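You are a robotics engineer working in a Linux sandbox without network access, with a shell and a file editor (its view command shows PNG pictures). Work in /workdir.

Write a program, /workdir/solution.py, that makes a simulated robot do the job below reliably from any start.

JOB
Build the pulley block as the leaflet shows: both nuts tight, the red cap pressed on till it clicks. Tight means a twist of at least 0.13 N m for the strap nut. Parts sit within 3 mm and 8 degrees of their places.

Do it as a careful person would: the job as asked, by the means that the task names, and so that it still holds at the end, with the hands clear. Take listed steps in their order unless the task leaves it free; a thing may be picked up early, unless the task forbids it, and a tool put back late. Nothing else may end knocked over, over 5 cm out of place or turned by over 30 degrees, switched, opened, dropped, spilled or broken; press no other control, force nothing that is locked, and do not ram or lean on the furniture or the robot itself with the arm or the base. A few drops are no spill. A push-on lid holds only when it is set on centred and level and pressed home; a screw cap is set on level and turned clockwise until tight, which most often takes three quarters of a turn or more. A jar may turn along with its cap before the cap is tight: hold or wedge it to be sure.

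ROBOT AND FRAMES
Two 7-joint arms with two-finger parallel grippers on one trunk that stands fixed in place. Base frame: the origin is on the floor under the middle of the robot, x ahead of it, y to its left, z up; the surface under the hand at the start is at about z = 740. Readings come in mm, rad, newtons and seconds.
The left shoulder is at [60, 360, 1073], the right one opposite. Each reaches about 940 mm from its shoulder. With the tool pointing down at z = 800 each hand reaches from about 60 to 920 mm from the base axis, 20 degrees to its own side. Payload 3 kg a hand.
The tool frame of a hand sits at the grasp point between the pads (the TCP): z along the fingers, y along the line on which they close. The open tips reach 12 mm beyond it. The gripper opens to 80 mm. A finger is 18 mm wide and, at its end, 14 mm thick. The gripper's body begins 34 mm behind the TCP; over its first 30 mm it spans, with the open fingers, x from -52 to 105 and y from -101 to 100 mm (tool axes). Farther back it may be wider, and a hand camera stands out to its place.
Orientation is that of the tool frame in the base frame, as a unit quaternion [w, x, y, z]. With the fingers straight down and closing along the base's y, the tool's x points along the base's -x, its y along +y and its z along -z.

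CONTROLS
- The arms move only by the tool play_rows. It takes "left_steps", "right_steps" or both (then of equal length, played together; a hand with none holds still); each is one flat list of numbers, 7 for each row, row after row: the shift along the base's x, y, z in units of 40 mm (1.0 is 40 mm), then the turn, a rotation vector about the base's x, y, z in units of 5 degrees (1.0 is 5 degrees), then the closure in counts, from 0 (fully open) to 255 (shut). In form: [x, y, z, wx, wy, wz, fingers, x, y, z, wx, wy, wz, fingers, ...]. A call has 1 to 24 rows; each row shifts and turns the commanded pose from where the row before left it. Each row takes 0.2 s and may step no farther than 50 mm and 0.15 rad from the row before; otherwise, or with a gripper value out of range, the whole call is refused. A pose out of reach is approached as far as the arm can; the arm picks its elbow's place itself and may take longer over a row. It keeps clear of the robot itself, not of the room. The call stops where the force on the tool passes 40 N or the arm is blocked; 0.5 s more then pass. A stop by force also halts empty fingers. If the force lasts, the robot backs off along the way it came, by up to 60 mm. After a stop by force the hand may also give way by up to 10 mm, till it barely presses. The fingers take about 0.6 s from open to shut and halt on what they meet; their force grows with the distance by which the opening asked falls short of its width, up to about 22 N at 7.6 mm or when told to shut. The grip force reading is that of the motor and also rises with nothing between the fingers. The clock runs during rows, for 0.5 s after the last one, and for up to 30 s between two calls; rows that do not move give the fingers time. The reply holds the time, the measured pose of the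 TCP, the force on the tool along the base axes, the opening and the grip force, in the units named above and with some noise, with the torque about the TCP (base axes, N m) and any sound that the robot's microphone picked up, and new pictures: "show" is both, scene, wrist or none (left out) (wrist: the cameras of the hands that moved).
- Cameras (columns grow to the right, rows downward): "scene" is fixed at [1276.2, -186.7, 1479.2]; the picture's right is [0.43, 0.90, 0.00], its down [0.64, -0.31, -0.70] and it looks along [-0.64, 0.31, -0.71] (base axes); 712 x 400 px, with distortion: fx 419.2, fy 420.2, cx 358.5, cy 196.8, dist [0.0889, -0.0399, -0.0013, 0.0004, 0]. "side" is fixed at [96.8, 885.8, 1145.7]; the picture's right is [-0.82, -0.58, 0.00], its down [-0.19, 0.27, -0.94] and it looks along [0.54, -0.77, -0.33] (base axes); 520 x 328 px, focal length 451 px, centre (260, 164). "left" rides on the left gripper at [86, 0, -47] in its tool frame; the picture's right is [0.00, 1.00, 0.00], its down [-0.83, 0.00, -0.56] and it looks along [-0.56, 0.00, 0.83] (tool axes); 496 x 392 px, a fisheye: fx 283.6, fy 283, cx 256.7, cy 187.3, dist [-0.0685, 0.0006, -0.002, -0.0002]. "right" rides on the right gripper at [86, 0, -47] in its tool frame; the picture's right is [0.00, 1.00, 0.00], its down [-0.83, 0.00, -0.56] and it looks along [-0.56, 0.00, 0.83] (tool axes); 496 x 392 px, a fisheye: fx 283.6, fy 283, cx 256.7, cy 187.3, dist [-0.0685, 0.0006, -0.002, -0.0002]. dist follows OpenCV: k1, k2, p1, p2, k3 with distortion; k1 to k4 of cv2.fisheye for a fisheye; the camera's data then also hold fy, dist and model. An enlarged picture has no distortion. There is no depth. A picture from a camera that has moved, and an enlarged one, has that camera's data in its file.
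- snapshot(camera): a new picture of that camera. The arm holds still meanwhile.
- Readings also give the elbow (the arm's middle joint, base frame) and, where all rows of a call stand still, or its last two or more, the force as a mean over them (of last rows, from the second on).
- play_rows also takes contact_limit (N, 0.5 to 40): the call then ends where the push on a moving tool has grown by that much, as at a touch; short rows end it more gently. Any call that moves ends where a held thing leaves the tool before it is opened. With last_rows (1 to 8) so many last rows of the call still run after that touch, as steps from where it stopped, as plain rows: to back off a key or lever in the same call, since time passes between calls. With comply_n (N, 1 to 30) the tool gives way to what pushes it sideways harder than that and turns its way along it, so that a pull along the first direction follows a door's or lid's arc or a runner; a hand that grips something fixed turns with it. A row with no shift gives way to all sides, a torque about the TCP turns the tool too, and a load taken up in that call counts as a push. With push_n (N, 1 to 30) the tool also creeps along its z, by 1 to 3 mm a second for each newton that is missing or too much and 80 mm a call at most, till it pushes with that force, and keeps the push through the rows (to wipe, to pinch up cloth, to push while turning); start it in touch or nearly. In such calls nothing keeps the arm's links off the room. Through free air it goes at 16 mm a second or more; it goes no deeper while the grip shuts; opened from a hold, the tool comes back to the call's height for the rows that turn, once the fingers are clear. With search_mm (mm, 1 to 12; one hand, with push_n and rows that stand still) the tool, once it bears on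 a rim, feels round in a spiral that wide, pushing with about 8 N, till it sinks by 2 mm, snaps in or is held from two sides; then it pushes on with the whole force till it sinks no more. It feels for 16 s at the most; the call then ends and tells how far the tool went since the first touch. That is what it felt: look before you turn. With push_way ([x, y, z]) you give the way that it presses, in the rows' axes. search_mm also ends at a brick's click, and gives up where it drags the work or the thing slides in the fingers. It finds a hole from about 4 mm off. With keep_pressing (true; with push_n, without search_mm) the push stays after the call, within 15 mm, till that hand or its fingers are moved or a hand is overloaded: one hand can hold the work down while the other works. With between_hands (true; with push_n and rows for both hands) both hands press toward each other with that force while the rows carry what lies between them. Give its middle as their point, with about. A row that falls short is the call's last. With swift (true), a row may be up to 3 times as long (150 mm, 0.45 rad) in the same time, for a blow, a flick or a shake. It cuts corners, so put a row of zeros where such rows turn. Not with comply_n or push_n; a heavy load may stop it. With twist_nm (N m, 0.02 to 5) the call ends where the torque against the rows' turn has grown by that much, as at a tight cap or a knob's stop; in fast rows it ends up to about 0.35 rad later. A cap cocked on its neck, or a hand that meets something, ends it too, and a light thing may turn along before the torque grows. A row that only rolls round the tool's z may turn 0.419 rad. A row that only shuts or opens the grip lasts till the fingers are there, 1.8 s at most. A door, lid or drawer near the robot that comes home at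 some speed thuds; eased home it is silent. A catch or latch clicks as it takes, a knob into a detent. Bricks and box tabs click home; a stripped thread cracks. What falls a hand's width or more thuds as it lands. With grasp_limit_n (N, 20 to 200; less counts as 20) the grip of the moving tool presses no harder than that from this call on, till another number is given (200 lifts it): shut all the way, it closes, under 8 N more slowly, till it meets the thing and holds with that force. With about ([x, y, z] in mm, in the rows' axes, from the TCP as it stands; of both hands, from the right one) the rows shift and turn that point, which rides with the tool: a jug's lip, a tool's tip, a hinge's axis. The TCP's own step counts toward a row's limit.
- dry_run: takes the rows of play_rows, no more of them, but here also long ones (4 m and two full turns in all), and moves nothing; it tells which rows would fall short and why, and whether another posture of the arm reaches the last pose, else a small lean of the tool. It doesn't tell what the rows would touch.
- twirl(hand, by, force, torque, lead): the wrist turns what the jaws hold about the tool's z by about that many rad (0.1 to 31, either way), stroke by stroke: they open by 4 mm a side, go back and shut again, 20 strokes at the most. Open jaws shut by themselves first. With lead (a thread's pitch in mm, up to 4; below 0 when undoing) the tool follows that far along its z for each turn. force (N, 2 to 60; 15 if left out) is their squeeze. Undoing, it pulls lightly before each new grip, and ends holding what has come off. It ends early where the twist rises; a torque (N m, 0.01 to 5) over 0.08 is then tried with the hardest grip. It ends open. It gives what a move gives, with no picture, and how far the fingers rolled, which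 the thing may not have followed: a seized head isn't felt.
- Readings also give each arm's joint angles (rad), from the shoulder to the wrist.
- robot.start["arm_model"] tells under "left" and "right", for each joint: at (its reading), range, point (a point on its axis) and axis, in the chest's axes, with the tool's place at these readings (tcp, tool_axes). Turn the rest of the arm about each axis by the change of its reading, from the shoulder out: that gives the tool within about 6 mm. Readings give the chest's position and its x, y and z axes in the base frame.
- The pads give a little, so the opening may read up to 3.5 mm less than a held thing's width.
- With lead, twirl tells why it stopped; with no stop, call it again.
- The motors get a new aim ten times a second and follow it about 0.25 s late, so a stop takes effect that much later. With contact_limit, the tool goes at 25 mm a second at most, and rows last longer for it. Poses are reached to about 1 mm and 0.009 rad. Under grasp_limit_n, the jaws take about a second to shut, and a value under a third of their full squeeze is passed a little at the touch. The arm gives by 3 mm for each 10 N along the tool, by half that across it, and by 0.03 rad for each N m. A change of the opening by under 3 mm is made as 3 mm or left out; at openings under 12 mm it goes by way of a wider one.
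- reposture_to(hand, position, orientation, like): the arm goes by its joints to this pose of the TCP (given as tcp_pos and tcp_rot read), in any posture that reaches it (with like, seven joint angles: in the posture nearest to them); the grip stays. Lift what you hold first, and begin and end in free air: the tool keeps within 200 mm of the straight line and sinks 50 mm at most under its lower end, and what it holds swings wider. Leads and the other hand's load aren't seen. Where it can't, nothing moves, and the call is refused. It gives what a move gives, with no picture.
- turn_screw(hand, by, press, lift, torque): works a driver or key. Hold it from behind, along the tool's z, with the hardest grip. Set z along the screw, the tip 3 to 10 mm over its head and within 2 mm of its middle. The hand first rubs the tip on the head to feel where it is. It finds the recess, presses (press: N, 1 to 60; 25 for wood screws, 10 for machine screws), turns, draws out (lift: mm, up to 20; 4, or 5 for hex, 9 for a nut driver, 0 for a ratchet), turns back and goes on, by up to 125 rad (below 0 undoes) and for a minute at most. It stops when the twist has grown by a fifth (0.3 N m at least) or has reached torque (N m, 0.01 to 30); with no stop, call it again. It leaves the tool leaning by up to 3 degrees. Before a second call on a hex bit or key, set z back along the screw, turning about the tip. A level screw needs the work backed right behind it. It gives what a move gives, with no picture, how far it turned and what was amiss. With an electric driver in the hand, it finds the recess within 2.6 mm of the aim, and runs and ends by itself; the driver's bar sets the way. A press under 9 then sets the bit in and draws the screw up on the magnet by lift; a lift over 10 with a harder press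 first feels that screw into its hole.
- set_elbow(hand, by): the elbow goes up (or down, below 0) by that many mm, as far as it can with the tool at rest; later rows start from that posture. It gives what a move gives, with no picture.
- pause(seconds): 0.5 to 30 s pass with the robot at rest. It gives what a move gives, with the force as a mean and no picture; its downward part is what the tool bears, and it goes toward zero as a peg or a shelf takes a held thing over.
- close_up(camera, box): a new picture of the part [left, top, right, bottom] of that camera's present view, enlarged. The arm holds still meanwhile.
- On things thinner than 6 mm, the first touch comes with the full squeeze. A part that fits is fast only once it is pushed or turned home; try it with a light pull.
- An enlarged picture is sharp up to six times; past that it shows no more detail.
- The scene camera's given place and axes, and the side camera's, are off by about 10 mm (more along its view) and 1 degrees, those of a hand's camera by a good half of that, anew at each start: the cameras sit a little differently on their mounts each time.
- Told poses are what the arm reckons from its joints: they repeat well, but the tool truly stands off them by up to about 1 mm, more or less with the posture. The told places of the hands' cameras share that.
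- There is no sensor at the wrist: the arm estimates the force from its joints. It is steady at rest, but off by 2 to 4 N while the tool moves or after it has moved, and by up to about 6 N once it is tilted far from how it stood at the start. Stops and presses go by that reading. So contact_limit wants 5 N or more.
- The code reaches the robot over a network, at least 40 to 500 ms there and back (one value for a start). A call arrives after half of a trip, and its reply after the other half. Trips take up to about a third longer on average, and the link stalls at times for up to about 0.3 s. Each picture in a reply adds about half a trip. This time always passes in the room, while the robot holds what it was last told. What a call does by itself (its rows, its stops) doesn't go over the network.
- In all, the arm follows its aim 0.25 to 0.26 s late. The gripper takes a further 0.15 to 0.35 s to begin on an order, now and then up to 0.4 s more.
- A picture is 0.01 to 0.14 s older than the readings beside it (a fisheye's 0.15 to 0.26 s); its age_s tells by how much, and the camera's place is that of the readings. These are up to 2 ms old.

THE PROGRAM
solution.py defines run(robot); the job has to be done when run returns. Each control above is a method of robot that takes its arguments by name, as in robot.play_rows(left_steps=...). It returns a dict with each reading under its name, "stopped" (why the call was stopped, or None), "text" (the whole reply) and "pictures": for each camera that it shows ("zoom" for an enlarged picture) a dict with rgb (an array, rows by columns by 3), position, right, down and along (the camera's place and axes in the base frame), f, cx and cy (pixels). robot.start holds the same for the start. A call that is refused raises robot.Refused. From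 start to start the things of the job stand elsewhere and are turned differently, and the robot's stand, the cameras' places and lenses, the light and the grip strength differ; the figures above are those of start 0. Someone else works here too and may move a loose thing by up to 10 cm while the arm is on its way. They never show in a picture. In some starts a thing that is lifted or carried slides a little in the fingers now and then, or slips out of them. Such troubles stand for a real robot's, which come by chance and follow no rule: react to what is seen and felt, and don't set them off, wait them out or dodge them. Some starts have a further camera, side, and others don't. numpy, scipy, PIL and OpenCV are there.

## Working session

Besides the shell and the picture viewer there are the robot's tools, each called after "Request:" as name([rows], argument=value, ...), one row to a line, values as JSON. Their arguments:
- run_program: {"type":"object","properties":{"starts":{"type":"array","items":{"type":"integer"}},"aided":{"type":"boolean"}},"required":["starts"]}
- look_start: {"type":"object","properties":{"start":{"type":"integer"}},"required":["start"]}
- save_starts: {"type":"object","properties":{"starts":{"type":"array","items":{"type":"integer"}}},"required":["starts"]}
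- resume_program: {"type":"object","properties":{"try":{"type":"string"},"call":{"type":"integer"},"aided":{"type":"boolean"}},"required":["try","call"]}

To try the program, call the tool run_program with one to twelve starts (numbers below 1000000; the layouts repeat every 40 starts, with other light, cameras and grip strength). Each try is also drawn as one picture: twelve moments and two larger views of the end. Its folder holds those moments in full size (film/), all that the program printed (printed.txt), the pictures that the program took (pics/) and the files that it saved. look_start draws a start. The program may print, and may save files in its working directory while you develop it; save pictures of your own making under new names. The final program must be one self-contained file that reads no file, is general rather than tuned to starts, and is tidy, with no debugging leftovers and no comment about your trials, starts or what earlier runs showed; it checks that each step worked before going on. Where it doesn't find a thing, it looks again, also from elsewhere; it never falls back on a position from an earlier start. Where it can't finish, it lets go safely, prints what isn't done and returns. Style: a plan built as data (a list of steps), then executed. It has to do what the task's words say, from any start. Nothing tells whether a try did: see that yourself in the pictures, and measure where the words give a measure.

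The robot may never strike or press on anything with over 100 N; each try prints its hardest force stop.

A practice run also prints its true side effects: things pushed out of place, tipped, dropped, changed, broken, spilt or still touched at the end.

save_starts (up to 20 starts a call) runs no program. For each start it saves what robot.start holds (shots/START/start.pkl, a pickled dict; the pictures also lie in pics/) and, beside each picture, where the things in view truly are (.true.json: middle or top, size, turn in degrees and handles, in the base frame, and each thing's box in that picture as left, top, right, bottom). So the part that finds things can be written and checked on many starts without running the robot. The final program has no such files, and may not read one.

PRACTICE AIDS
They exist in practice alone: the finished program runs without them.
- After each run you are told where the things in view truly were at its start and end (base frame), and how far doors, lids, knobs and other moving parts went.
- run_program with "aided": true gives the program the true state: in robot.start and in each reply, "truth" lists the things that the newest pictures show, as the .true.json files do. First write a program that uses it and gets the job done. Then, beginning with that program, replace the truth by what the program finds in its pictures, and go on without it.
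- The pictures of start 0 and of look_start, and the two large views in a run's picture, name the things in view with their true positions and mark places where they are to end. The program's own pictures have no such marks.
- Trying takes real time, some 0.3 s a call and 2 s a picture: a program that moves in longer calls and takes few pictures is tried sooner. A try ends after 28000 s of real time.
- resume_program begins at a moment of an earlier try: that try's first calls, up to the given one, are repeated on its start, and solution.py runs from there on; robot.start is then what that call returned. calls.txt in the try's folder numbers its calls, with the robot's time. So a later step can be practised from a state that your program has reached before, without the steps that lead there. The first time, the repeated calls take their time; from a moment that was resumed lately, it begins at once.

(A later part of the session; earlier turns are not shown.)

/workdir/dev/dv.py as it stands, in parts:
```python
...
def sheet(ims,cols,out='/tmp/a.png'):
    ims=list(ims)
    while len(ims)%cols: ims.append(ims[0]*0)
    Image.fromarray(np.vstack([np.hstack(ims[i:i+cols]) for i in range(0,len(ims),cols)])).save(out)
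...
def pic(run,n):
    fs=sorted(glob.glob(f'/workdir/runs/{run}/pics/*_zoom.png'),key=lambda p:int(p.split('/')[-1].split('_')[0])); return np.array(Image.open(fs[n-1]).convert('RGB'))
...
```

```bash
cd /workdir && cat > /tmp/t8.py <<'EOF'
from dv import *
run='030_start54'
ims=[]
for n in(208,210,211,212,213,214,219,220,221,222,223,224):
    im=cv2.resize(pic(run,n)[::-1,::-1],(330,330)); cv2.putText(im,str(n),(3,16),0,0.6,(255,255,0),2); ims.append(im)
sheet(ims,4)
EOF
./py /tmp/t8.py; for r in 46 76 40 43 47 53 55 56; do grep "twirl\|SEAT nut" runs/030_start$r/trace.txt | awk '/SEAT/{print prev " | " $0} {prev=$0}' | sed "s/{[^}]*}//; s/STOP:[a-z ]*  rolled/rolled/" | awk '{$1=$1};1' | cut -c1-150; done
```

```text
516 1088.3 twirl l tcp [714.1 94.2 853.2] F [0.7 0.4 -1.0] w 31.7 rolled 0.017 | 518 1090.2 SEAT nut [0.4 0.3 2.7] tilt 0.2 yaw 1.0
552 1314.9 twirl l tcp [712.4 4.4 848.7] F [0.1 0.0 -0.5] w 31.9 rolled 0.017 | 554 1316.7 SEAT nut [1.2 1.0 2.1] tilt 1.0 yaw 2.0
529 1187.4 twirl l tcp [667.6 141.6 847.8] F [-0.6 2.2 0.8] w 31.9 rolled 0.035 | 531 1189.4 SEAT nut [0.6 -2.2 3.0] tilt 0.4 yaw 0.2
569 1413.6 twirl r tcp [661.0 53.9 851.0] F [-0.8 0.3 1.2] w 31.9 rolled 0.035 | 571 1415.5 SEAT nut [-1.2 0.2 2.2] tilt 0.4 yaw -1.0
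470 977.4 twirl l tcp [716.9 145.6 853.4] F [-0.6 -0.1 -1.2] w 31.6 rolled 0.035 | 472 979.3 SEAT nut [0.1 -0.5 2.7] tilt 0.5 yaw -0.8
507 1208.1 twirl r tcp [711.7 57.1 845.9] F [1.3 0.3 -1.0] w 32.1 rolled 0.035 | 509 1210.0 SEAT nut [-1.1 -0.4 3.0] tilt 0.4 yaw -0.3
468 964.5 twirl r tcp [618.4 93.4 848.7] F [1.5 -1.4 0.4] w 32.0 rolled 0.017 | 470 966.4 SEAT nut [0.9 -2.1 -0.0] tilt 5.7 yaw -0.3
502 1174.0 twirl r tcp [610.2 2.4 848.8] F [0.9 -0.4 0.1] w 32.0 rolled 0.035 | 504 1176.0 SEAT nut [-0.3 0.0 1.9] tilt 0.2 yaw -1.1
423 1008.5 twirl l tcp [719.0 141.3 851.9] F [4.1 0.7 -0.9] w 33.6 rolled 2.88 | 425 1010.4 SEAT nut [0.3 -3.0 2.3] tilt 0.1 yaw -1.5
436 1048.0 twirl l tcp [716.3 142.8 850.6] F [5.7 0.9 -1.6] w 32.0 rolled 0.0 | 438 1050.1 SEAT nut [-0.3 -2.3 2.8] tilt 0.4 yaw -1.2
477 1313.8 twirl l tcp [710.4 54.6 849.8] F [3.1 0.7 -1.8] w 32.2 rolled 0.035 | 479 1315.7 SEAT nut [1.0 0.1 2.1] tilt 0.2 yaw -0.2
448 977.6 twirl l tcp [716.9 95.8 849.2] F [0.7 0.7 1.2] w 32.0 rolled 0.035 | 450 979.5 SEAT nut [1.1 -2.2 2.1] tilt 0.3 yaw -0.0
481 1229.4 twirl r tcp [710.8 4.1 851.7] F [0.7 -0.5 -3.4] w 32.0 rolled 0.017 | 483 1231.3 SEAT nut [-1.5 0.2 2.6] tilt 0.2 yaw 0.3
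470 1131.5 twirl r tcp [718.4 -7.3 847.1] F [-0.2 -1.4 -1.1] w 32.0 rolled 0.017 | 472 1133.7 SEAT nut [-1.0 -3.5 1.6] tilt 0.5 yaw 1.8
493 1336.3 twirl r tcp [711.3 -94.3 848.1] F [-0.1 -1.8 -1.7] w 32.0 rolled 0.035 | 495 1338.5 SEAT nut [-1.5 0.5 1.6] tilt 0.5 yaw 0.6
475 1039.5 twirl l tcp [616.6 147.4 851.5] F [-0.4 0.5 -0.4] w 32.0 rolled 0.035 | 477 1041.5 SEAT nut [-0.3 -1.6 2.1] tilt 0.3 yaw 0.1
501 1242.7 twirl l tcp [610.3 57.8 849.4] F [0.0 -0.4 -1.2] w 32.0 rolled 0.017 | 503 1244.7 SEAT nut [1.0 0.6 1.9] tilt 0.2 yaw -1.1
```

View /tmp/a.png

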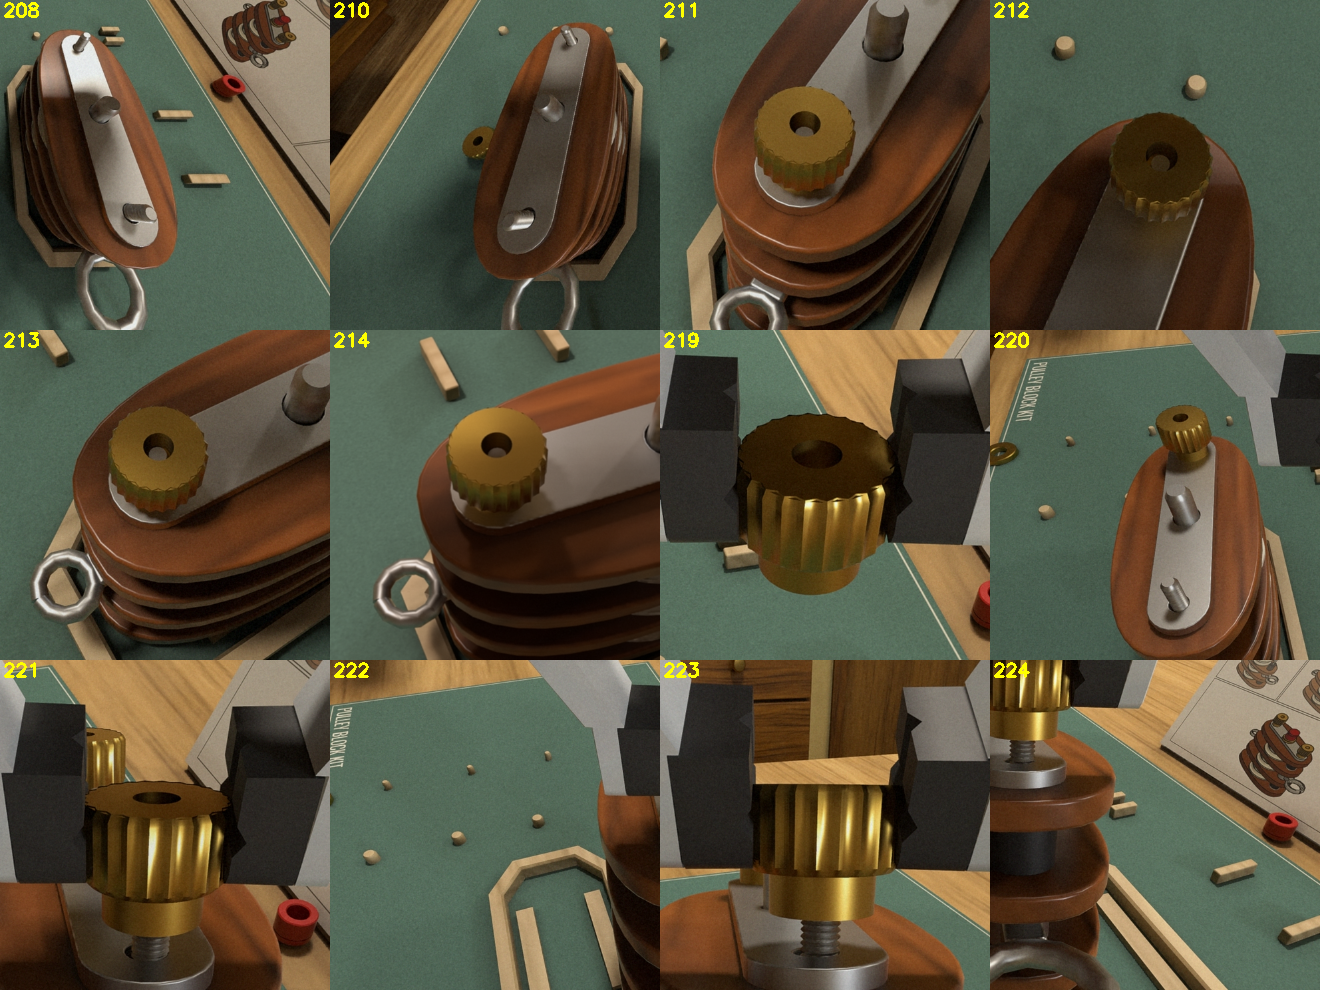

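```bash
cd /workdir && cat > dev/odd.sh <<'EOF'
#!/bin/bash
# unusual events of runs
for d in runs/$1_start*; do echo "== $d"; grep -n "LOST\|FAILED\|NO MOVE\|NOT THERE\|LEAD HOME\|SET ASIDE\|bring False\|passed its limit\|left the tool\|OUT OF REACH\|reposture\|blocked\|block searched\|Traceback" $d/trace.txt | sed "s/{[^}]*}//; s/; the commanded.*//; s/(the readings.*//" | awk '{$1=$1};1' | cut -c1-${2:-130} | head -${3:-14}; done
EOF
chmod +x dev/odd.sh; dev/odd.sh 030
```

```text
== runs/030_start40
263: 335 585.3 LOST in examine [698 475 749]
340: 446 768.7 bring False bottom 98.1 lat [-0.9 -0.3]
341: 446 768.7 SET ASIDE nut
439: 574 1312.9 LEAD HOME cheek
== runs/030_start43
6: 55 92.8 reposture_to l tcp [541.0 520.3 1020.7] F [-0.3 -2.0 0.6] w 79.9
83: 96 180.9 bring False bottom 135.9 lat [-1.1 -0.5]
84: 96 180.9 SET ASIDE bush
104: 126 232.2 play_rows l tcp [643.4 270.0 802.1] F [-0.3 -2.2 -1.0] w 33.7 STOP:stopped in row 12 (left hand): the held thing le
105: 126 232.2 LOST in check_hold [643 270 795]
170: 216 378.7 bring False bottom 136.9 lat [0.1 0.5]
171: 216 378.7 SET ASIDE bush
412: 552 1247.8 LEAD HOME cheek
== runs/030_start46
158: 228 382.1 play_rows l tcp [637.9 -21.4 838.2] F [-0.7 -0.4 -0.8] w 0.0 STOP:stopped in row 8 (left hand): the held thing left
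159: 228 382.1 LOST in check_hold [642 -34 828]
160: 230 385.4 block searched; missing cpu 109 []
183: 265 485.4 play_rows r tcp [637.2 16.5 843.2] F [-0.4 0.2 1.2] w 0.0 STOP:stopped in row 5 (right hand): the held thing left t
184: 265 485.4 LOST in check_hold [624 34 833]
185: 268 493.3 block searched; missing cpu 158 []
229: 337 644.4 reposture_to r tcp [540.2 -520.3 1020.0] F [0.6 2.3 -0.2] w 24.0
292: 434 786.6 play_rows r tcp [753.5 -108.2 853.3] F [0.1 0.0 1.4] w 0.0 STOP:stopped in row 9 (right hand): the held thing left 
293: 434 786.6 LOST in check_hold [753 -108 846]
311: 457 823.4 LOST in examine [579 202 751]
453: 633 1451.8 LEAD HOME cheek
== runs/030_start47
318: 425 1010.4 LEAD HOME nut
404: 527 1378.9 LEAD HOME cheek
== runs/030_start50
243: 336 615.3 bring False bottom 98.8 lat [-0.7 0.3]
244: 336 615.3 SET ASIDE sheave
306: 429 775.0 play_rows l tcp [715.2 104.2 867.0] F [-1.2 0.2 0.4] w 0.0 STOP:stopped in row 5 (left hand): the held thing left t
307: 429 775.0 LOST in check_hold [716 101 856]
311: 435 787.7 LOST in inspect [715 100 827]
312: 437 793.2 block searched; missing cpu 134 [('strap', '[732 101 827]', '0.70 t0')]
317: 446 819.4 take strap l (731 78 838 y-90 p0 r0)->(583 79 762 y-120 p0 r0) drop 0 cost 34 RELAY sh 0.7 st 641 w 30.9 g 0 FAILED
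320: 448 821.8 LOST in examine [732 101 827]
321: 450 826.8 block searched; missing cpu 149 []
323: 454 842.0 block searched; missing cpu 158 []
327: 464 866.5 NO MOVE
335: 477 890.8 NO MOVE
== runs/030_start53
194: 263 487.7 LEAD HOME large eye
366: 492 1248.0 play_rows l tcp [774.8 196.2 815.1] F [1.9 -0.4 -0.3] w 0.0 STOP:stopped in row 4 (left hand): the held thing left
367: 492 1248.0 LOST in check_hold [775 196 804]
411: 544 1325.9 LEAD HOME cheek
== runs/030_start54
4: 49 90.5 reposture_to l tcp [540.5 520.4 1020.2] F [-0.4 -1.3 0.6] w 80.0
75: 86 184.4 reposture_to r tcp [540.6 -520.7 1020.0] F [2.3 0.5 2.8] w 80.0
169: 222 443.3 bring False bottom 136.0 lat [0.3 -2.8]
170: 222 443.3 SET ASIDE bush
180: 238 469.5 bring False bottom 135.0 lat [-1.1 0.1]
181: 238 469.5 SET ASIDE bush
247: 343 671.4 play_rows r tcp [587.8 -161.3 847.8] F [2.0 -2.2 2.5] w 29.3 STOP:stopped in row 8 (right hand): the held thing lef
248: 343 671.4 LOST in check_hold [588 -161 841]
319: 459 868.9 take spacer l (418 312 772 y0 p-46 r0)->(562 -39 830 y-59 p36 r0) drop 15 cost 20 sh 1.4 st 462 w 27.0 g 0 FAILED
332: 472 900.5 LOST in examine [416 312 768]
334: 477 916.5 reposture_to l tcp [541.4 520.3 1020.2] F [-0.9 -1.9 -1.6] w 27.0
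423: 526 1020.4 LOST in examine [415 266 766]
465: 551 1074.1 reposture_to l tcp [540.9 521.0 1019.7] F [1.1 -2.0 0.9] w 27.0
580: 674 1466.8 LEAD HOME nut
== runs/030_start55
124: 144 315.1 LOST in examine [656 133 756]
203: 267 578.0 LEAD HOME small eye
403: 542 1423.9 LEAD HOME cheek
410: 552 1448.2 LEAD HOME cheek
417: 563 1468.0 LEAD HOME cheek
== runs/030_start56
4: 49 90.2 reposture_to l tcp [540.2 520.8 1019.7] F [-0.6 -1.0 -0.1] w 80.0
219: 275 516.6 NOT THERE
220: 275 516.6 take bush r (437 196 755 y-179 p-35 r0)->(492 -85 765 y59 p32 r0) drop 0 cost 36 RELAY sh 1.2 st 551 w 24.3 g 0 FAI
223: 277 519.1 LOST in examine [442 196 748]
254: 321 607.8 reposture_to r tcp [540.4 -520.8 1020.1] F [-1.3 2.4 -1.7] w 25.2
297: 391 721.6 play_rows l tcp [616.2 56.0 818.7] F [-0.7 1.2 0.0] w 17.1 STOP:stopped in row 12 (left hand): the force on the too
307: 406 748.2 play_rows r tcp [716.0 -142.6 804.2] F [1.2 1.1 -0.8] w 6.1 STOP:stopped in row 5 (right hand): the held thing left
308: 406 748.2 LOST in check_hold [716 -142 798]
428: 551 1312.5 LEAD HOME cheek
== runs/030_start76
119: 132 259.9 LEAD HOME sheave
166: 203 379.9 NOT THERE
167: 203 379.9 take bush l (815 216 763 y-15 p0 r0)->(664 99 813 y-74 p0 r0) drop 17 cost 2 sh 1.2 st 689 w 25.3 g 0 FAILED
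170: 205 382.3 LOST in examine [816 217 756]
226: 279 516.1 play_rows l tcp [602.2 72.4 873.2] F [0.4 1.1 -0.1] w 0.0 STOP:stopped in row 8 (left hand): the held thing left th
227: 279 516.1 LOST in check_hold [593 82 864]
228: 281 518.6 block searched; missing cpu 182 []
231: 285 558.2 block searched; missing cpu 192 []
240: 303 606.8 block searched; missing cpu 209 []
490: 677 1562.0 LEAD HOME cheek
```

```bash
cd /workdir && ls && wc -l src/*.py && cat src/k_builder.py
```

```text
__pycache__
build.sh
dev
kit.py
lib.py
mont.py
pics
py
runs
shots
solution.py
src
src_v23
src_v24
src_v25
start0
truth.py
  110 src/a_geometry.py
  112 src/b_shapes.py
  166 src/c_parts.py
  248 src/d_vision.py
  187 src/e_arm.py
  133 src/f_bench.py
  212 src/g_finding.py
   69 src/h_terrain.py
  230 src/i_planning.py
  208 src/j_scout.py
  342 src/k_builder.py
 2017 total


# ---------------------------------------------------------------- building

TOUCH = 7.0  # N
MOST_PRESS = 33.0  # N
TIGHT = 0.2  # N m
PITCH = 1.0


def last_step(name):
    return [step for step in PLAN if step.name == name][-1]


class Handler(Scout):
    """Takes parts up, carries them and lets them go."""
    errand = None  # the move for which a part was last taken up

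    def choose(self, plan, parts):
        """The move that plan chooses for one of the parts, once the arm that makes it has had a close look."""
        move, looked = plan(parts), []
        if not move:
            for part in parts:
                self.examine(self.nearer(part.middle), part)
            move = plan(parts)
        while move and (move.arm, move.part) not in looked:
            looked.append((move.arm, move.part))
            self.examine(move.arm, move.part, [shifted(move.pick, 85 * UP)])
            move = plan([move.part]) or plan(parts)
        return move

    def take(self, move):
        """Grasps the part of a move; False where it does not come between the pads."""
        arm, part, grip, above = move.arm, move.part, move.grip, shifted(move.pick, 22 * UP)
        self.park(but=arm)
        arm.grip(grip.opening)
        if self.route(arm, above, CLOSE) and (part.failures or part.threaded or self.still_there(arm, part)):
            arm.trim(above)
            arm.move(move.pick, stride=4, contact_limit=TOUCH)
        if arm.at(move.pick):
            arm.grip(0)
            if grip.width - 5 < arm.width < grip.width + 2:
                arm.load, self.errand = Part(part.name, inverse(arm.tool) @ move.frame), move
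                self.bench.loose.remove(part)
                self.link.sounds.clear()
                return True
            arm.grip(grip.opening)
        self.bench.shunned.append(move.pick)
        part.failures += 1
        return False

    def fetch(self, move):
        """Takes up a loose part; where that fails, it sees at once what has become of it."""
        if self.take(move):
            return True
        self.examine(move.arm, move.part, [shifted(move.pick, 85 * UP)])
        return False

    def let_go(self, arm):
        arm.load = None
        arm.grip(arm.width + 10)

    def put_down(self, move):
        arm = move.arm
        put = move.put @ inverse(move.pick) @ move.frame @ inverse(arm.load.pose)
        if not any(self.travel(arm, shifted(put, 18 * UP)) for _ in range(2)):
            if np.linalg.norm((arm.tool - put)[:3, 3]) > 40:
                raise Trouble(f"the {move.part.name} cannot be laid down")
        self.check_hold(arm, arm.move(put, stride=4, contact_limit=TOUCH))
        self.let_go(arm)
        self.bench.loose.append(move.outcome())

    def put_back(self):
        self.put_down(replace(self.errand, put=self.errand.pick, goal=self.errand.frame))

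    def in_hand(self, move, step):
        """A planner for the part as the hand holds it now."""
        arm, part = move.arm, move.arm.held()
        return Planner(self.arms, self.bench, part, step, [(arm, move.grip, arm.tool[None], part.pose[None], np.zeros(1))])

    def set_aside(self, move, step):
        self.bench.shunned.append(move.pick)
        if relay := self.in_hand(move, step).relay():
            self.put_down(relay)
        else:
            self.put_back()

    def move_off(self, part):
        """Lays a part down on a free spot of the mat."""
        move = self.choose(lambda _: Planner(self.arms, self.bench, part, last_step(part.name)).relay(), [part])
        part.failures += not move
        part.weighed = part.failures > 1
        if move and self.fetch(move):
            self.put_down(move)

    def measure_load(self, arm):
        """Finds the held part between the pads, where it may have slid, tipped or turned."""
        part, pads = arm.held(), carry(arm.tool, PAD_DEPTH * UP)
        view = arm.look(part.middle, part.shape.radius + 8)
        spins = (0,) if part.kind.round or part.kind.flat else range(-18, 19, 6)
        guesses = [pose(pads, about(arm.tool[:3, 1], tip)) @ shifted(part.pose, -pads) @ pose(turn=about(UP, spin))
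                   for tip in range(-27, 28, 9) for spin in spins]
        fit = locate(view, part.kind, guesses, 6, [0.7, 0.7, 2, 3, 3, 2], arm.hider([]), tries=3)
        if fit.support > 0.38:
            arm.load.pose = inverse(arm.tool) @ fit.pose
        return fit.support > 0.38

    def measure_pins(self, arm):
        """Finds the base, which has some play in the jig, by its pins. The centre pin alone does not show its turn."""
        bench = self.bench
        view = arm.look(carry(bench.base, (PIN_TOP - 18) * UP), 58)
        screens = bench.stack(bench.built)[3:] + [(arm.load.shape, arm.held().pose)]
        yaws = (0,) if last_step("nut") in bench.built else range(-6, 7, 2)
        guesses = [bench.base @ pose(turn=about(UP, yaw)) for yaw in yaws]
        fit = align(view, PINS, guesses, 5, [2, 2, 0.6, 0.1, 0.1, 2], arm.hider(screens))
        if fit.support > 0.15:
            bench.base = levelled(fit.pose, fit.pose[2, 3])
        return fit.support > 0.15

    def bring(self, move, step):
        """Carries the held part over its pin and down it, as far as the hand can follow; False if it won't go on."""
        arm, bench = move.arm, self.bench
        for attempt in range(3):
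            put = move.goal @ inverse(arm.load.pose)
            across = unit(put[:3, 1] * [1, 1, 0])
            hovers = [shifted(put, (PIN_TOP + height - step.seat) * UP + aside * across)
                      for aside in np.roll((0, 60, -60), attempt) for height in (40, 60)]
            self.vantage(arm, hovers, TIPS, bench.base, [], 0.8)
            if not self.measure_load(arm) or not self.measure_pins(arm):
                continue
            move = self.in_hand(move, step).direct(near=True)
            if not move:
                return False
            over = shifted(move.goal @ inverse(arm.load.pose), (PIN_TOP + 3 - step.seat) * UP)
            if not self.route(arm, shifted(over, 8 * UP), CLOSE):
                return False
            self.check_hold(arm, arm.move(over))
            arm.trim(over)
            stopped = arm.move(shifted(move.put, 0.4 * UP), stride=4, contact_limit=TOUCH)
            self.check_hold(arm, stopped)
            height = arm.held().pose[2, 3] - bench.base[2, 3]
            perched = stopped and step.name == "sheave" and height > step.seat + 4
            if height < PIN_TOP - 4.5 and not perched:
                return True
            self.check_hold(arm, arm.move(over))
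        return False

    def tap(self, planner, place):
        """Frees a part that is cocked on its pin with the fingertips; returns the arm that did it."""
        if not (found := planner.tap()):
            raise Trouble(f"the {planner.part.name} sits wrong and cannot be reached")
        arm, low = found
        self.park(but=arm)
        arm.grip(0)
        if self.route(arm, shifted(low, 20 * UP), CLOSE) and arm.move(low, stride=2, contact_limit=TOUCH):
            arm.move(shifted(arm.aim, (place - planner.part.pose)[:3, 3] * [1, 1, 0]), stride=1)
        return arm

    def lead_home(self, part, step):
        """Takes a part that sits wrong on its pin and leads it to its place; returns the arm that tried."""
        planner = Planner(self.arms, self.bench, part, step)
        move = planner.direct(near=True)
        self.bench.loose.append(part)
        arm = move.arm if move else self.tap(planner, self.bench.base @ step.place)
        if move and self.take(move):
            level = shifted(move.put, (move.pick - move.put)[2, 3] * UP)
            arm.follow(arm.between(arm.aim, level, 2, 2) + arm.between(level, move.put, 2), contact_limit=TOUCH)
        else:
            self.bench.loose.remove(part)
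        return arm


class Builder(Handler):
    """Carries out the steps and checks them."""

    def thread(self, arm):
        self.let_go(arm)
        return True

    def screw(self, arm):
        """Twirls the nut till the twist has risen in two calls running."""
        arm.play([arm.aim] * 8, push_n=4)
        arm.load, risen = None, False
        for by in (6.3, 20, 20, 20, 20, 6.3, 6.3):
            reply = self.link.call("twirl", hand=arm.side, by=by, force=15, torque=TIGHT, lead=PITCH)
            arm.aim, arm.opening = arm.tool, arm.width
            before, risen = risen, "twist" in (reply["stopped"] or "")
            if before and risen and abs(reply["fingers rolled"]) < 1.5:
                return True
        return False

    def press(self, arm):
        """Presses the cap on as it is held and, if that is not enough, with the shut fingertips."""
        self.push(arm)
        self.let_go(arm)
        if not self.snapped():
            over = pose(carry(self.bench.base, (PIN_TOP + 40) * UP), arm.aim[:3, :3])
            arm.move(over)
            arm.grip(0)
            arm.move(shifted(over, -25 * UP), stride=4, contact_limit=TOUCH)
            self.push(arm)
        return self.snapped()

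    def push(self, arm):
        """Presses down in small steps, giving way to the side, till a snap is heard."""
        rest = arm.reading("force") * [1, 1, 0]
        for _ in range(12):
            force = arm.reading("force") - rest
            if self.snapped() or force[2] > MOST_PRESS or arm.play([shifted(arm.aim, [*0.1 * force[:2], -2])] * 2)["stopped"]:
                break
        arm.move(arm.tool)

    def snapped(self):
        return any("snap" in sound or "click" in sound for sound in self.link.sounds)

    def inspect(self, arm, step):
        """The step's part as it sits on its pin; one that seems to sit wrong is looked at from another side too."""
        bench, kind, found = self.bench, KINDS[step.name], []
        place, screens = bench.base @ step.place, bench.stack(other for other in bench.built if other != step)[1:]
        guesses = [shifted(place, rise * UP) for rise in np.arange(0, PIN_TOP - step.seat - 2, 3)]
        turns = () if kind.round else itertools.product(*((range(-12, 13, 3), (0,)) if kind.flat else (range(-36, 37, 6), (0, 5))))
        guesses += [place @ pose(turn=about(UP, yaw) @ about((0, 1, 0), droop)) for yaw, droop in turns]
        for turn in (0, 70, -70):
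            first = [] if turn else [shifted(arm.aim, max(place[2, 3] + 90 - arm.aim[2, 3], 0) * UP)]
            view = self.watch(arm, Part(step.name, place), screens, first, turn, kind.shape.radius + 22)
            found.append(match(view, step.name, guesses, 2, [0.7, 0.7, 2, 3, 3, 4], arm.hider(screens), tries=3))
            part = max(found, key=lambda part: part.score + 0.1 * self.sits(part, step))
            if part.score > 0.3 and (turn or self.sits(part, step)):
                return replace(part, threaded=True)
        raise Lost(Part(step.name, place))

    def sits(self, part, step):
        off = inverse(self.bench.base @ step.place) @ part.pose
        return off[2, 3] < 4.5 and part.tilt < 10 and (part.kind.round or abs(heading(off[:3, 0])) < 4.5)

    def finish(self, arm, step):
        """Does the step's action with the part on its pin, and again after leading it home if it sits wrong."""
        done = step.action == "thread"
        for tries_left in (3, 2, 1, 0):
            if arm.load:
                done |= getattr(self, step.action)(arm)
            part = self.inspect(arm, step)
            if done and self.sits(part, step):
                return
            if tries_left:
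                arm = self.lead_home(part, step)
        raise Trouble(f"the {step.name} does not sit right")

    def fit(self, move, step):
        """Fits the part that was taken up for this move; False if it had to be laid down again."""
        try:
            if not self.bring(move, step):
                self.set_aside(move, step)
                return False
        except Lost as lost:
            # A part that slips out over its pin may have gone down it.
            if np.linalg.norm((lost.place - carry(move.goal, move.part.shape.middle))[:2]) > 12:
                raise
        self.finish(move.arm, step)
        return True

    def in_the_way(self, part):
        """Whether this part lies on the block, or the growing block would shut it in before its turn."""
        if self.bench.on_block(part):
            return True
        if part.weighed or np.linalg.norm(part.middle - self.bench.base[:3, 3]) > 170:
            return False
        part.weighed = not Planner(self.arms, self.bench, part, last_step(part.name)).threatened()
        return not part.weighed

    def make_room(self, parts):
        """Moves off the nearest neighbour of parts that cannot be taken."""
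        gaps = {other: min(gap_between(part, other) for part in parts) + 30 * other.failures
                for other in self.bench.loose if other not in parts}
        if min(gaps.values(), default=np.inf) > 55:
            raise Trouble(f"the {parts[0].name} cannot be taken where it lies")
        self.move_off(min(gaps, key=gaps.get))

    def advance(self, step):
        """Makes one move toward a step; True once the step is done."""
        bench = self.bench
        if part := next(filter(self.in_the_way, bench.loose), None):
            self.move_off(part)
            return False
        self.search_for(step.name)
        if not (parts := bench.named(step.name)):
            raise Trouble(f"no {step.name} is to be found")
        move = self.choose(lambda some: next_move(self.arms, bench, some, step), parts)
        if not move:
            self.make_room(parts)
        elif self.fetch(move):
            if move.final:
                return self.fit(move, step)
            self.put_down(move)
        return False

    def carry_out(self, step):
        for _ in range(14):
            try:
                if self.advance(step):
                    self.bench.built.append(step)
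                    return
            except Lost as lost:
                self.search_near(lost.place)
        raise Trouble(f"the {step.name} could not be fitted")

    def square_up(self):
        """Tightening turns the block as far as the jig allows, so it is taken by its top cheek and turned back."""
        bench, step, arm = self.bench, last_step("cheek"), self.busy[0]
        for tries_left in (3, 2, 1, 0):
            cheek = self.inspect(arm, step)
            bench.base, cheek.pose = bench.jig, levelled(cheek.pose, MAT_TOP + step.seat)
            place = bench.base @ step.place
            if np.linalg.norm((cheek.pose - place)[:2, 3]) < 1.5 and turn_between(cheek.pose, place) < 1.2:
                return
            if tries_left:
                arm = self.lead_home(cheek, step)
                self.let_go(arm)
        raise Trouble("the block stays a little askew in its jig")

    def withdraw(self):
        """Lays down what is still held and takes the hands away."""
        with contextlib.suppress(Trouble, self.link.robot.Refused):
            if any(arm.load for arm in self.arms):
                self.put_back()
        with contextlib.suppress(Trouble, self.link.robot.Refused):
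            if self.bench:
                self.park()


def run(robot):
    builder = Builder(robot)
    try:
        builder.take_bearings()
        for step in PLAN:
            builder.carry_out(step)
        builder.square_up()
        print("The pulley block is built.")
    except (Trouble, robot.Refused) as trouble:
        left = [f"{step.action} the {step.name}" for step in PLAN[len(builder.bench.built) if builder.bench else 0:]]
        print(f"Stopped: {trouble}. Not done: {', '.join([*left, 'square the block in its jig'])}.")
    builder.withdraw()
```

```bash
cd /workdir && cat src/e_arm.py src/j_scout.py
```

```text
# ---------------------------------------------------------------- the arms

OPENING = 80.0
FOLDED, EASY, REACH = 245.0, 700.0, 718.0  # from the shoulder to the wrist
CAMERA = pose((85, 0, -48), np.array([[0, 1, 0], [-0.827, 0, -0.562], [-0.562, 0, 0.827]]).T)
# Boxes in the tool frame as ranges of x, |y| and z; those of a finger count y from its pad.
FINGER = np.array([[-9, 9, 0, 14.5, -5.5, 12], [-9.5, 9.5, 4, 20, -14, -5.5], [-10.5, 10.5, 9, 26, -34, -14]])
BODY = np.array([[-20, 20, -101, 101, -50, -34], [-24, 24, -101, 101, -75, -50], [-32, 32, -101, 101, -108, -75],
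                 [-52, -20, -17, 17, -82, -44], [75, 112, -14, 14, -85, -46], [20, 90, -6, 6, -100, -66],
                 [-55, 90, -55, 55, -160, -108]])


def hand_gap(points, width):
    """The distance from points in the tool frame to the hand."""
    boxes = np.vstack([FINGER + np.array([0, 0, 1, 1, 0, 0]) * width / 2, BODY])
    p = np.stack([points[..., 0], np.abs(points[..., 1]), points[..., 2]], -1)[..., None, :]
    out = np.maximum(boxes[:, 0::2] - p, p - boxes[:, 1::2])
    return (np.linalg.norm(np.maximum(out, 0), axis=-1) + np.minimum(out.max(-1), 0)).min(-1)


class Link:
    """The robot and its latest readings."""

    def __init__(self, robot):
        self.robot, self.readings, self.sounds = robot, dict(robot.start), []

    def call(self, control, **arguments):
        reply = getattr(self.robot, control)(**arguments)
        self.readings.update(reply)
        self.sounds += [reply["heard"]] if reply.get("heard") else []
        return reply


class Arm:
    """One arm. Rows add up on the commanded pose, which is kept in aim."""

    def __init__(self, link, side):
        self.link, self.side = link, side
        self.sign = 1 if side == "left" else -1
        chest = np.array(link.readings["chest position"], float)
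        self.shoulder = chest + link.robot.start["arm_model"][side]["point"][0] @ np.array(link.readings["chest axes"])
        self.lens = link.robot.start["pictures"][side]
        self.home = pose((540, 520 * self.sign, 1020), hand_turn())
        self.aim, self.opening, self.mount = self.tool, OPENING, np.eye(4)
        self.load = None  # the part that it holds, posed in the tool frame

    def reading(self, name):
        return np.array(self.link.readings[f"{self.side}_{name}"], float)

    @property
    def tool(self):
        return pose(self.reading("tcp_pos"), Rotation.from_quat(np.roll(self.reading("tcp_rot"), -1)).as_matrix())

    @property
    def width(self):
        return float(self.reading("width"))

    def joints(self, T):
        """Where the last two joints stand for a pose, or for a stack of poses."""
        along = T[..., :3, 2]
        last = T[..., :3, 3] - 207 * along
        back = self.shoulder - last
        return last, last + 88 * unit(back - along * (back * along).sum(-1, keepdims=True))

    def stretch(self, T):
        return np.linalg.norm(self.joints(T)[1] - self.shoulder, axis=-1)

    def winding(self, T):
        """How far the last joint is turned from the middle of its range."""
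        return wrap(heading(np.einsum("...ji,...j->...i", T[..., :3, :3], self.shoulder - T[..., :3, 3])) + 45 * self.sign)

    def reaches(self, T):
        stretch, level = self.stretch(T), np.abs(T[..., 2, 1]) < 0.37
        return (FOLDED < stretch) & (stretch < REACH) & (np.abs(self.winding(T)) < 162) & (lean(T) < 50) & level

    def nearest(self, T, least, most):
        """T, drawn toward the shoulder or away from it till the stretch lies between least and most."""
        for _ in range(150):
            stretch = self.stretch(T)
            if least <= stretch <= most:
                break
            T = shifted(T, np.copysign(2, stretch - least) * unit((self.shoulder - T[:3, 3]) * [1, 1, 0]))
        return T

    def at(self, T):
        return np.linalg.norm((self.tool - T)[:3, 3]) < 4 and turn_between(self.tool, T) < 2.3

    @property
    def wound(self):
        """Whether the upper arm has turned round about itself, or the elbow has gone beyond straight."""
        joints = self.reading("joint angles")
        return abs(joints[0]) + abs(joints[2]) > 3.4 or joints[3] < 0.44

    def unwind(self):
        like = [float(angle) for angle in self.link.robot.start[f"{self.side}_joint angles"]]
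        with contextlib.suppress(self.link.robot.Refused):
            self.link.call("reposture_to", hand=self.side, position=self.reading("tcp_pos").tolist(),
                           orientation=self.reading("tcp_rot").tolist(), like=like)
        self.aim = self.tool

    def wrist(self, T):
        """The tool's lean as a rotation vector, and its yaw counted the way round that the last joint allows."""
        tip = swing(-UP, T[:3, 2])
        near = heading(T[:3, 3] - self.shoulder) - 45 * self.sign + self.winding(T)
        return rotvec(tip), near + wrap(heading(-tip.T @ T[:3, 0]) - near)

    def between(self, start, end, stride, turn=7.5):
        """Poses from start to end, in steps of at most stride mm and turn degrees."""
        (lean_a, yaw_a), (lean_b, yaw_b) = self.wrist(start), self.wrist(end)
        shift = end[:3, 3] - start[:3, 3]
        degrees = np.hypot(np.degrees(np.linalg.norm(lean_b - lean_a)), yaw_b - yaw_a)
        count = int(np.ceil(max(np.linalg.norm(shift) / stride, degrees / turn, 1e-6)))
        return [pose(start[:3, 3] + share * shift, Rotation.from_rotvec(lean_a + share * (lean_b - lean_a)).as_matrix()
                     @ hand_turn(yaw_a + share * (yaw_b - yaw_a))) for share in np.arange(1, count + 1) / count]

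    def steps(self, start, poses):
        closure = round(255 * (1 - self.opening / OPENING))
        rows = [[*(b[:3, 3] - a[:3, 3]) / 40, *np.degrees(rotvec(b[:3, :3] @ a[:3, :3].T)) / 5, closure]
                for a, b in zip([start, *poses], poses)]
        return {f"{self.side}_steps": [float(number) for row in rows for number in row]}

    def play(self, poses, **options):
        """Plays these poses as rows, and ends early at a stop."""
        for first in range(0, len(poses), 24):
            some = poses[first:first + 24]
            reply = self.link.call("play_rows", **self.steps(self.aim, some), **options)
            self.aim = some[-1]
            if reply["stopped"] or "out of reach" in reply["text"]:
                self.aim = self.tool
                break
        return reply

    def settle(self, share=0.4):
        """In free air the tool rests round the commanded pose, so its readings correct the aim kept here."""
        error = offset_from(self.aim, self.tool)
        self.aim = self.tool if np.linalg.norm(error[:3]) > 4 else twisted(self.aim, share * error)

    def follow(self, poses, **options):
        """Goes through these poses and comes to rest; returns why it was stopped, if it was."""
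        most = np.clip(max(self.stretch(self.aim), self.stretch(poses[-1])), EASY, REACH) + 1.5
        stopped = self.play([self.nearest(T, FOLDED - 3, most) for T in [*poses, poses[-1]]], **options)["stopped"]
        if not options:
            self.settle()
        return stopped

    def move(self, target, stride=25.0, **options):
        return self.follow(self.between(self.aim, target, stride), **options)

    def grip(self, opening, **options):
        self.opening = float(np.clip(opening, 0, OPENING))
        return self.play([self.aim], **options)

    def trim(self, target):
        """Corrects what the tool stands off a pose."""
        for _ in range(3):
            if np.linalg.norm((self.tool - target)[:2, 3]) > 0.35:
                self.move(target)

    def held(self, tool=None):
        return Part(self.load.name, (self.tool if tool is None else tool) @ self.load.pose)

    def hider(self, solids):
        return occluder(solids, self.tool, self.width)

    def camera(self, tool):
        wide = View(self.lens)
        wide.pose = tool @ CAMERA @ self.mount
        return wide

    def sees(self, tool, shape, T, screens):
        """The share of a shape's edges that the camera would see, with the tool at this pose."""
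        wide = self.camera(tool)
        points, pixels, _ = model_edges(wide, shape, T)
        screens = screens + ([(self.load.shape, tool @ self.load.pose)] if self.load else [])
        return (wide.inside(pixels[::3], 25) & ~occluder(screens, tool, self.width)(wide.eye, points[::3])).mean()

    def look(self, point, radius):
        """An enlarged view of the ball with this radius round point."""
        wide = self.camera(self.tool)
        across = swing(UP, point - wide.eye)[:, :2].T
        turns = np.linspace(0, 2 * np.pi, 12)
        pixels = wide.project(point + radius * np.c_[np.cos(turns), np.sin(turns)] @ across)
        low = np.clip(pixels.min(0), 0, wide.size - 30)
        box = [*low, *np.clip(pixels.max(0), low + 25, wide.size - 1)]
        reply = self.link.call("close_up", camera=self.side, box=[int(round(edge)) for edge in box])
        return View(reply["pictures"]["zoom"], self.mount)



# ---------------------------------------------------------------- getting about and looking

SIGHT = about((0, -1, 0), 24) @ UP  # the way, in the tool frame, in which a hand camera sees clear of its fingers
ROUND_THE_BASE = [(0, 0), (-50, 0), (-70, 30), (0, 30), (70, 30), (50, 0)]
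TILES = [(x, y, 0) for k, y in enumerate(range(-420, 451, 145)) for x in (-130, 15, 160)[::(-1) ** k]]
WIDE, CLOSE = (18, 28), (3, 4)  # margins aside and above


class Trouble(Exception):
    """Something keeps the job from going on."""


class Lost(Trouble):
    """A part is not where it should be; it was last at place."""

    def __init__(self, part):
        super().__init__(f"the {part.name} is not to be seen")
        self.place = part.middle


def stance(point, yaw, pitch, distance):
    R = hand_turn(yaw, pitch)
    return pose(point - R @ (CAMERA[:3, 3] + distance * SIGHT), R)


class Scout:
    """Moves the hands over the bench and finds things with their cameras."""

    def __init__(self, robot):
        self.link = Link(robot)
        self.arms = [Arm(self.link, side) for side in ("left", "right")]
        self.bench, self.busy = None, list(self.arms)

    def clearance(self, arm, poses, margin):
        """How far each pose has to rise for the arm, and what it holds, to be clear."""
        terrain = Terrain(self.bench, self.bench.solids(), margin=margin)
        rise = terrain.lift(arm, poses, round(arm.width), round(arm.width))
        if arm.load:
            rise = np.maximum(rise, terrain.rise("fingers", carry(arm.load.pose, arm.load.shape.skin), poses))
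        return rise

    def cleared(self, arm, poses):
        poses = np.array([arm.nearest(T, FOLDED + 60, EASY) for T in poses])
        return shifted(poses, np.maximum(self.clearance(arm, poses, (10, 14)), 0)[:, None] * UP)

    def check_hold(self, arm, stopped=None):
        if arm.load and (arm.width < 8 or "left the tool" in (stopped or "")):
            part, arm.load = arm.held(), None
            raise Lost(part)

    def way(self, arm, target, margin):
        """Rows that go up, across and down, no higher than the things on the way ask for."""
        path = np.array([arm.aim, *arm.between(arm.aim, target, 9 if arm.load else 14, 2.5)])
        level = path[:, 2, 3] + self.clearance(arm, path, margin)
        level[[0, -1]] = np.maximum(level, path[:, 2, 3])[[0, -1]]
        count = np.arange(len(path))
        level = (level - 8 * np.maximum(np.abs(count[:, None] - count) - 1, 0)).max(1)
        level = np.minimum(np.maximum.accumulate(level), np.maximum.accumulate(level[::-1])[::-1])
        path[:, 2, 3] = level
        up = arm.between(arm.aim, path[0], 20) if level[0] > arm.aim[2, 3] + 1 else []
        down = [path[-1], *arm.between(path[-1], target, 25)] if level[-1] > target[2, 3] + 1 else []
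        return [*up, *path[:-1:3], path[-1], *down]

    def route(self, arm, target, margin=WIDE):
        """Goes to a pose clear of the things on the bench; False if the arm does not get there."""
        for _ in range(3):
            stopped = arm.follow(self.way(arm, target, margin))
            self.check_hold(arm, stopped)
            if stopped:
                self.check_hold(arm, arm.move(shifted(arm.aim, 40 * UP)))
            elif arm.wound:
                self.check_hold(arm, arm.follow(self.way(arm, arm.home, WIDE)))
                self.check_hold(arm, arm.move(shifted(arm.aim, (arm.home - arm.aim)[2, 3] * UP)))
                arm.unwind()
            else:
                break
            margin = WIDE
        return arm.at(target)

    def park(self, but=None):
        for arm in self.busy:
            if arm is not but and not any(self.route(arm, arm.home) for _ in range(2)):
                raise Trouble(f"the {arm.side} arm does not get out of the way")
        self.busy = [but] if but else []

    def travel(self, arm, target):
        self.park(but=arm)
        return self.route(arm, target)

    def nearer(self, point):
        return min(self.arms, key=lambda arm: np.linalg.norm(point - arm.shoulder))

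    def view(self, arm, tool, point, radius):
        self.travel(arm, self.cleared(arm, [tool])[0])
        return arm.look(point, radius)

    def vantage(self, arm, tools, shape, T, screens, enough):
        """Goes to the first of these poses from which enough of a shape is seen, or else to the best."""
        shares = []
        for tool in (tools := self.cleared(arm, tools)):
            shares.append(arm.sees(tool, shape, T, screens) - (abs(arm.winding(tool)) > 160))
            if shares[-1] > enough:
                break
        self.travel(arm, tools[np.argmax(shares)])

    def watch(self, arm, part, screens, first=(), turn=0, radius=None):
        """A close view of a part, if possible from the poses first; turn asks for one from another side."""
        facing = heading(part.middle - arm.shoulder) + turn
        others = [stance(part.middle, facing + yaw, pitch, 150) for pitch in (0, -24) for yaw in (0, -45, 45, -90, 90)]
        self.vantage(arm, [*first, *others], part.shape, part.pose, screens, 0.78)
        return arm.look(part.middle, radius or part.shape.radius + 14)

    def locate_mat(self):
        views = [View(self.link.robot.start["pictures"][arm.side]) for arm in self.arms]
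        for pitch in (15, 30, None):
            mat, fill = find_mat(views)
            if fill > 0.35:
                self.bench = Bench(mat)
                return
            for arm in self.arms if pitch else ():
                arm.move(pose((500, 220 * arm.sign, 1060), hand_turn(0, pitch)))
                views.append(View(self.link.call("snapshot", camera=arm.side)["pictures"][arm.side]))
        raise Trouble("the mat is not to be seen")

    def calibrate(self, arm):
        """Finds the base, and how the arm's camera sits on its mount; returns the views that it took."""
        for distance, radius, reach in ((170, 92, 26), (220, 125, 50)):
            point = carry(self.bench.base, 45 * UP)
            facing = heading(point - arm.shoulder)
            views = [self.view(arm, stance(point, facing + yaw, pitch, distance), point, radius)
                     for yaw, pitch in ROUND_THE_BASE]
            fit = fit_mount(views, STAND, self.bench.base, reach)
            for view in views:
                view.forget()
            if fit.support > 0.42:
                arm.mount = fit.mount
                self.bench = Bench(levelled(fit.pose @ inverse(QUARTER), MAT_TOP))
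                return views
        raise Trouble("the base is not to be seen in its jig")

    def survey(self, points, yaw, views=()):
        """Looks at the table round these points, then more closely at what it cannot make out."""
        bench, views = self.bench, list(views)
        for arm in sorted(self.arms, key=lambda arm: arm not in self.busy):
            views += [self.view(arm, stance(point, yaw, 10, 230), point, 98) for point in points if self.nearer(point) is arm]
        for place in recognise(views, bench)[:8]:
            if bench.missing() and not bench.taken(place):
                blob = Part("nut", pose(place - NUT.middle))
                recognise([self.watch(self.nearer(place), blob, bench.around(place, 15), turn=yaw, radius=55)], bench, close=True)

    def take_bearings(self):
        self.locate_mat()
        views = [view for arm in self.arms for view in self.calibrate(arm)[::3]]
        self.survey(carry(self.bench.mat, TILES), 0, views)

    def lacks_parts(self):
        """Whether a part is missing, once the doubtful ones have been looked at closely."""
        for part in [part for part in self.bench.loose if part.score < CERTAIN]:
            with contextlib.suppress(Lost):
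                self.examine(self.nearer(part.middle), part)
        return bool(self.bench.missing())

    def search_block(self, turn):
        point = carry(self.bench.base, (PLAN[len(self.bench.built)].seat + 7) * UP)
        arm = self.nearer(point)
        view = self.view(arm, stance(point, heading(point - arm.shoulder) + turn, -24, 170), point, 85)
        recognise_on_block(view, self.bench)

    def search_near(self, place):
        """Looks for a part that was lost at this place, on the table and on the block by turns."""
        place = np.array([*place[:2], MAT_TOP])
        square = list(itertools.product((-70, 70), (-70, 70), (0,)))
        for offsets, yaw, turn in (([(0, 0, 0)], 0, 0), (square, 0, 70), ([(0, 0, 0)], 70, -70)):
            if np.linalg.norm(place - self.bench.base[:3, 3]) < 150 and self.lacks_parts():
                self.search_block(turn)
            if self.lacks_parts():
                self.survey(place + offsets, yaw)

    def search_for(self, name):
        for yaw in (65, -65, 0):
            if not self.bench.named(name):
                self.survey(carry(self.bench.mat, TILES), yaw)

    def examine(self, arm, part, first=()):
        """Corrects the pose of a loose part by a close look, and by looks from other sides if that leaves doubt."""
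        bench, spread, found = self.bench, [2, 2, 2.5, 3, 3, 5], []
        screens = bench.around(part.middle, part.shape.radius, part)
        for turn in (0, 70, -70):
            view = self.watch(arm, part, screens, () if turn else first, turn)
            seen = match(view, part.name, [part.pose], 5, spread, arm.hider(screens))
            if seen.score < 0.68 or max(part.tilt, seen.tilt) > 5:
                guesses = resting_poses(part.kind, part.middle, float(bench.support(part.middle)), leaning=True)
                seen = best_founded([seen, match(view, part.name, guesses, 12, spread, arm.hider(screens), tries=4)])
            found.append(grounded(view, seen, bench, 3))
            if not 0.25 < surest(found).score < 0.6:
                break
        if surest(found).score < 0.45:
            bench.loose.remove(part)
            bench.gone.append(part)
            raise Lost(part)
        part.pose, part.score = surest(found).pose, 1.0

    def still_there(self, arm, part):
        view = arm.look(part.middle, part.shape.radius + 8)
        hidden = arm.hider(self.bench.around(part.middle, part.shape.radius, part))
        return align(view, part.shape, [part.pose], 2.5, [1, 1, 1.5, 2, 2, 2], hidden).support > 0.3
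```

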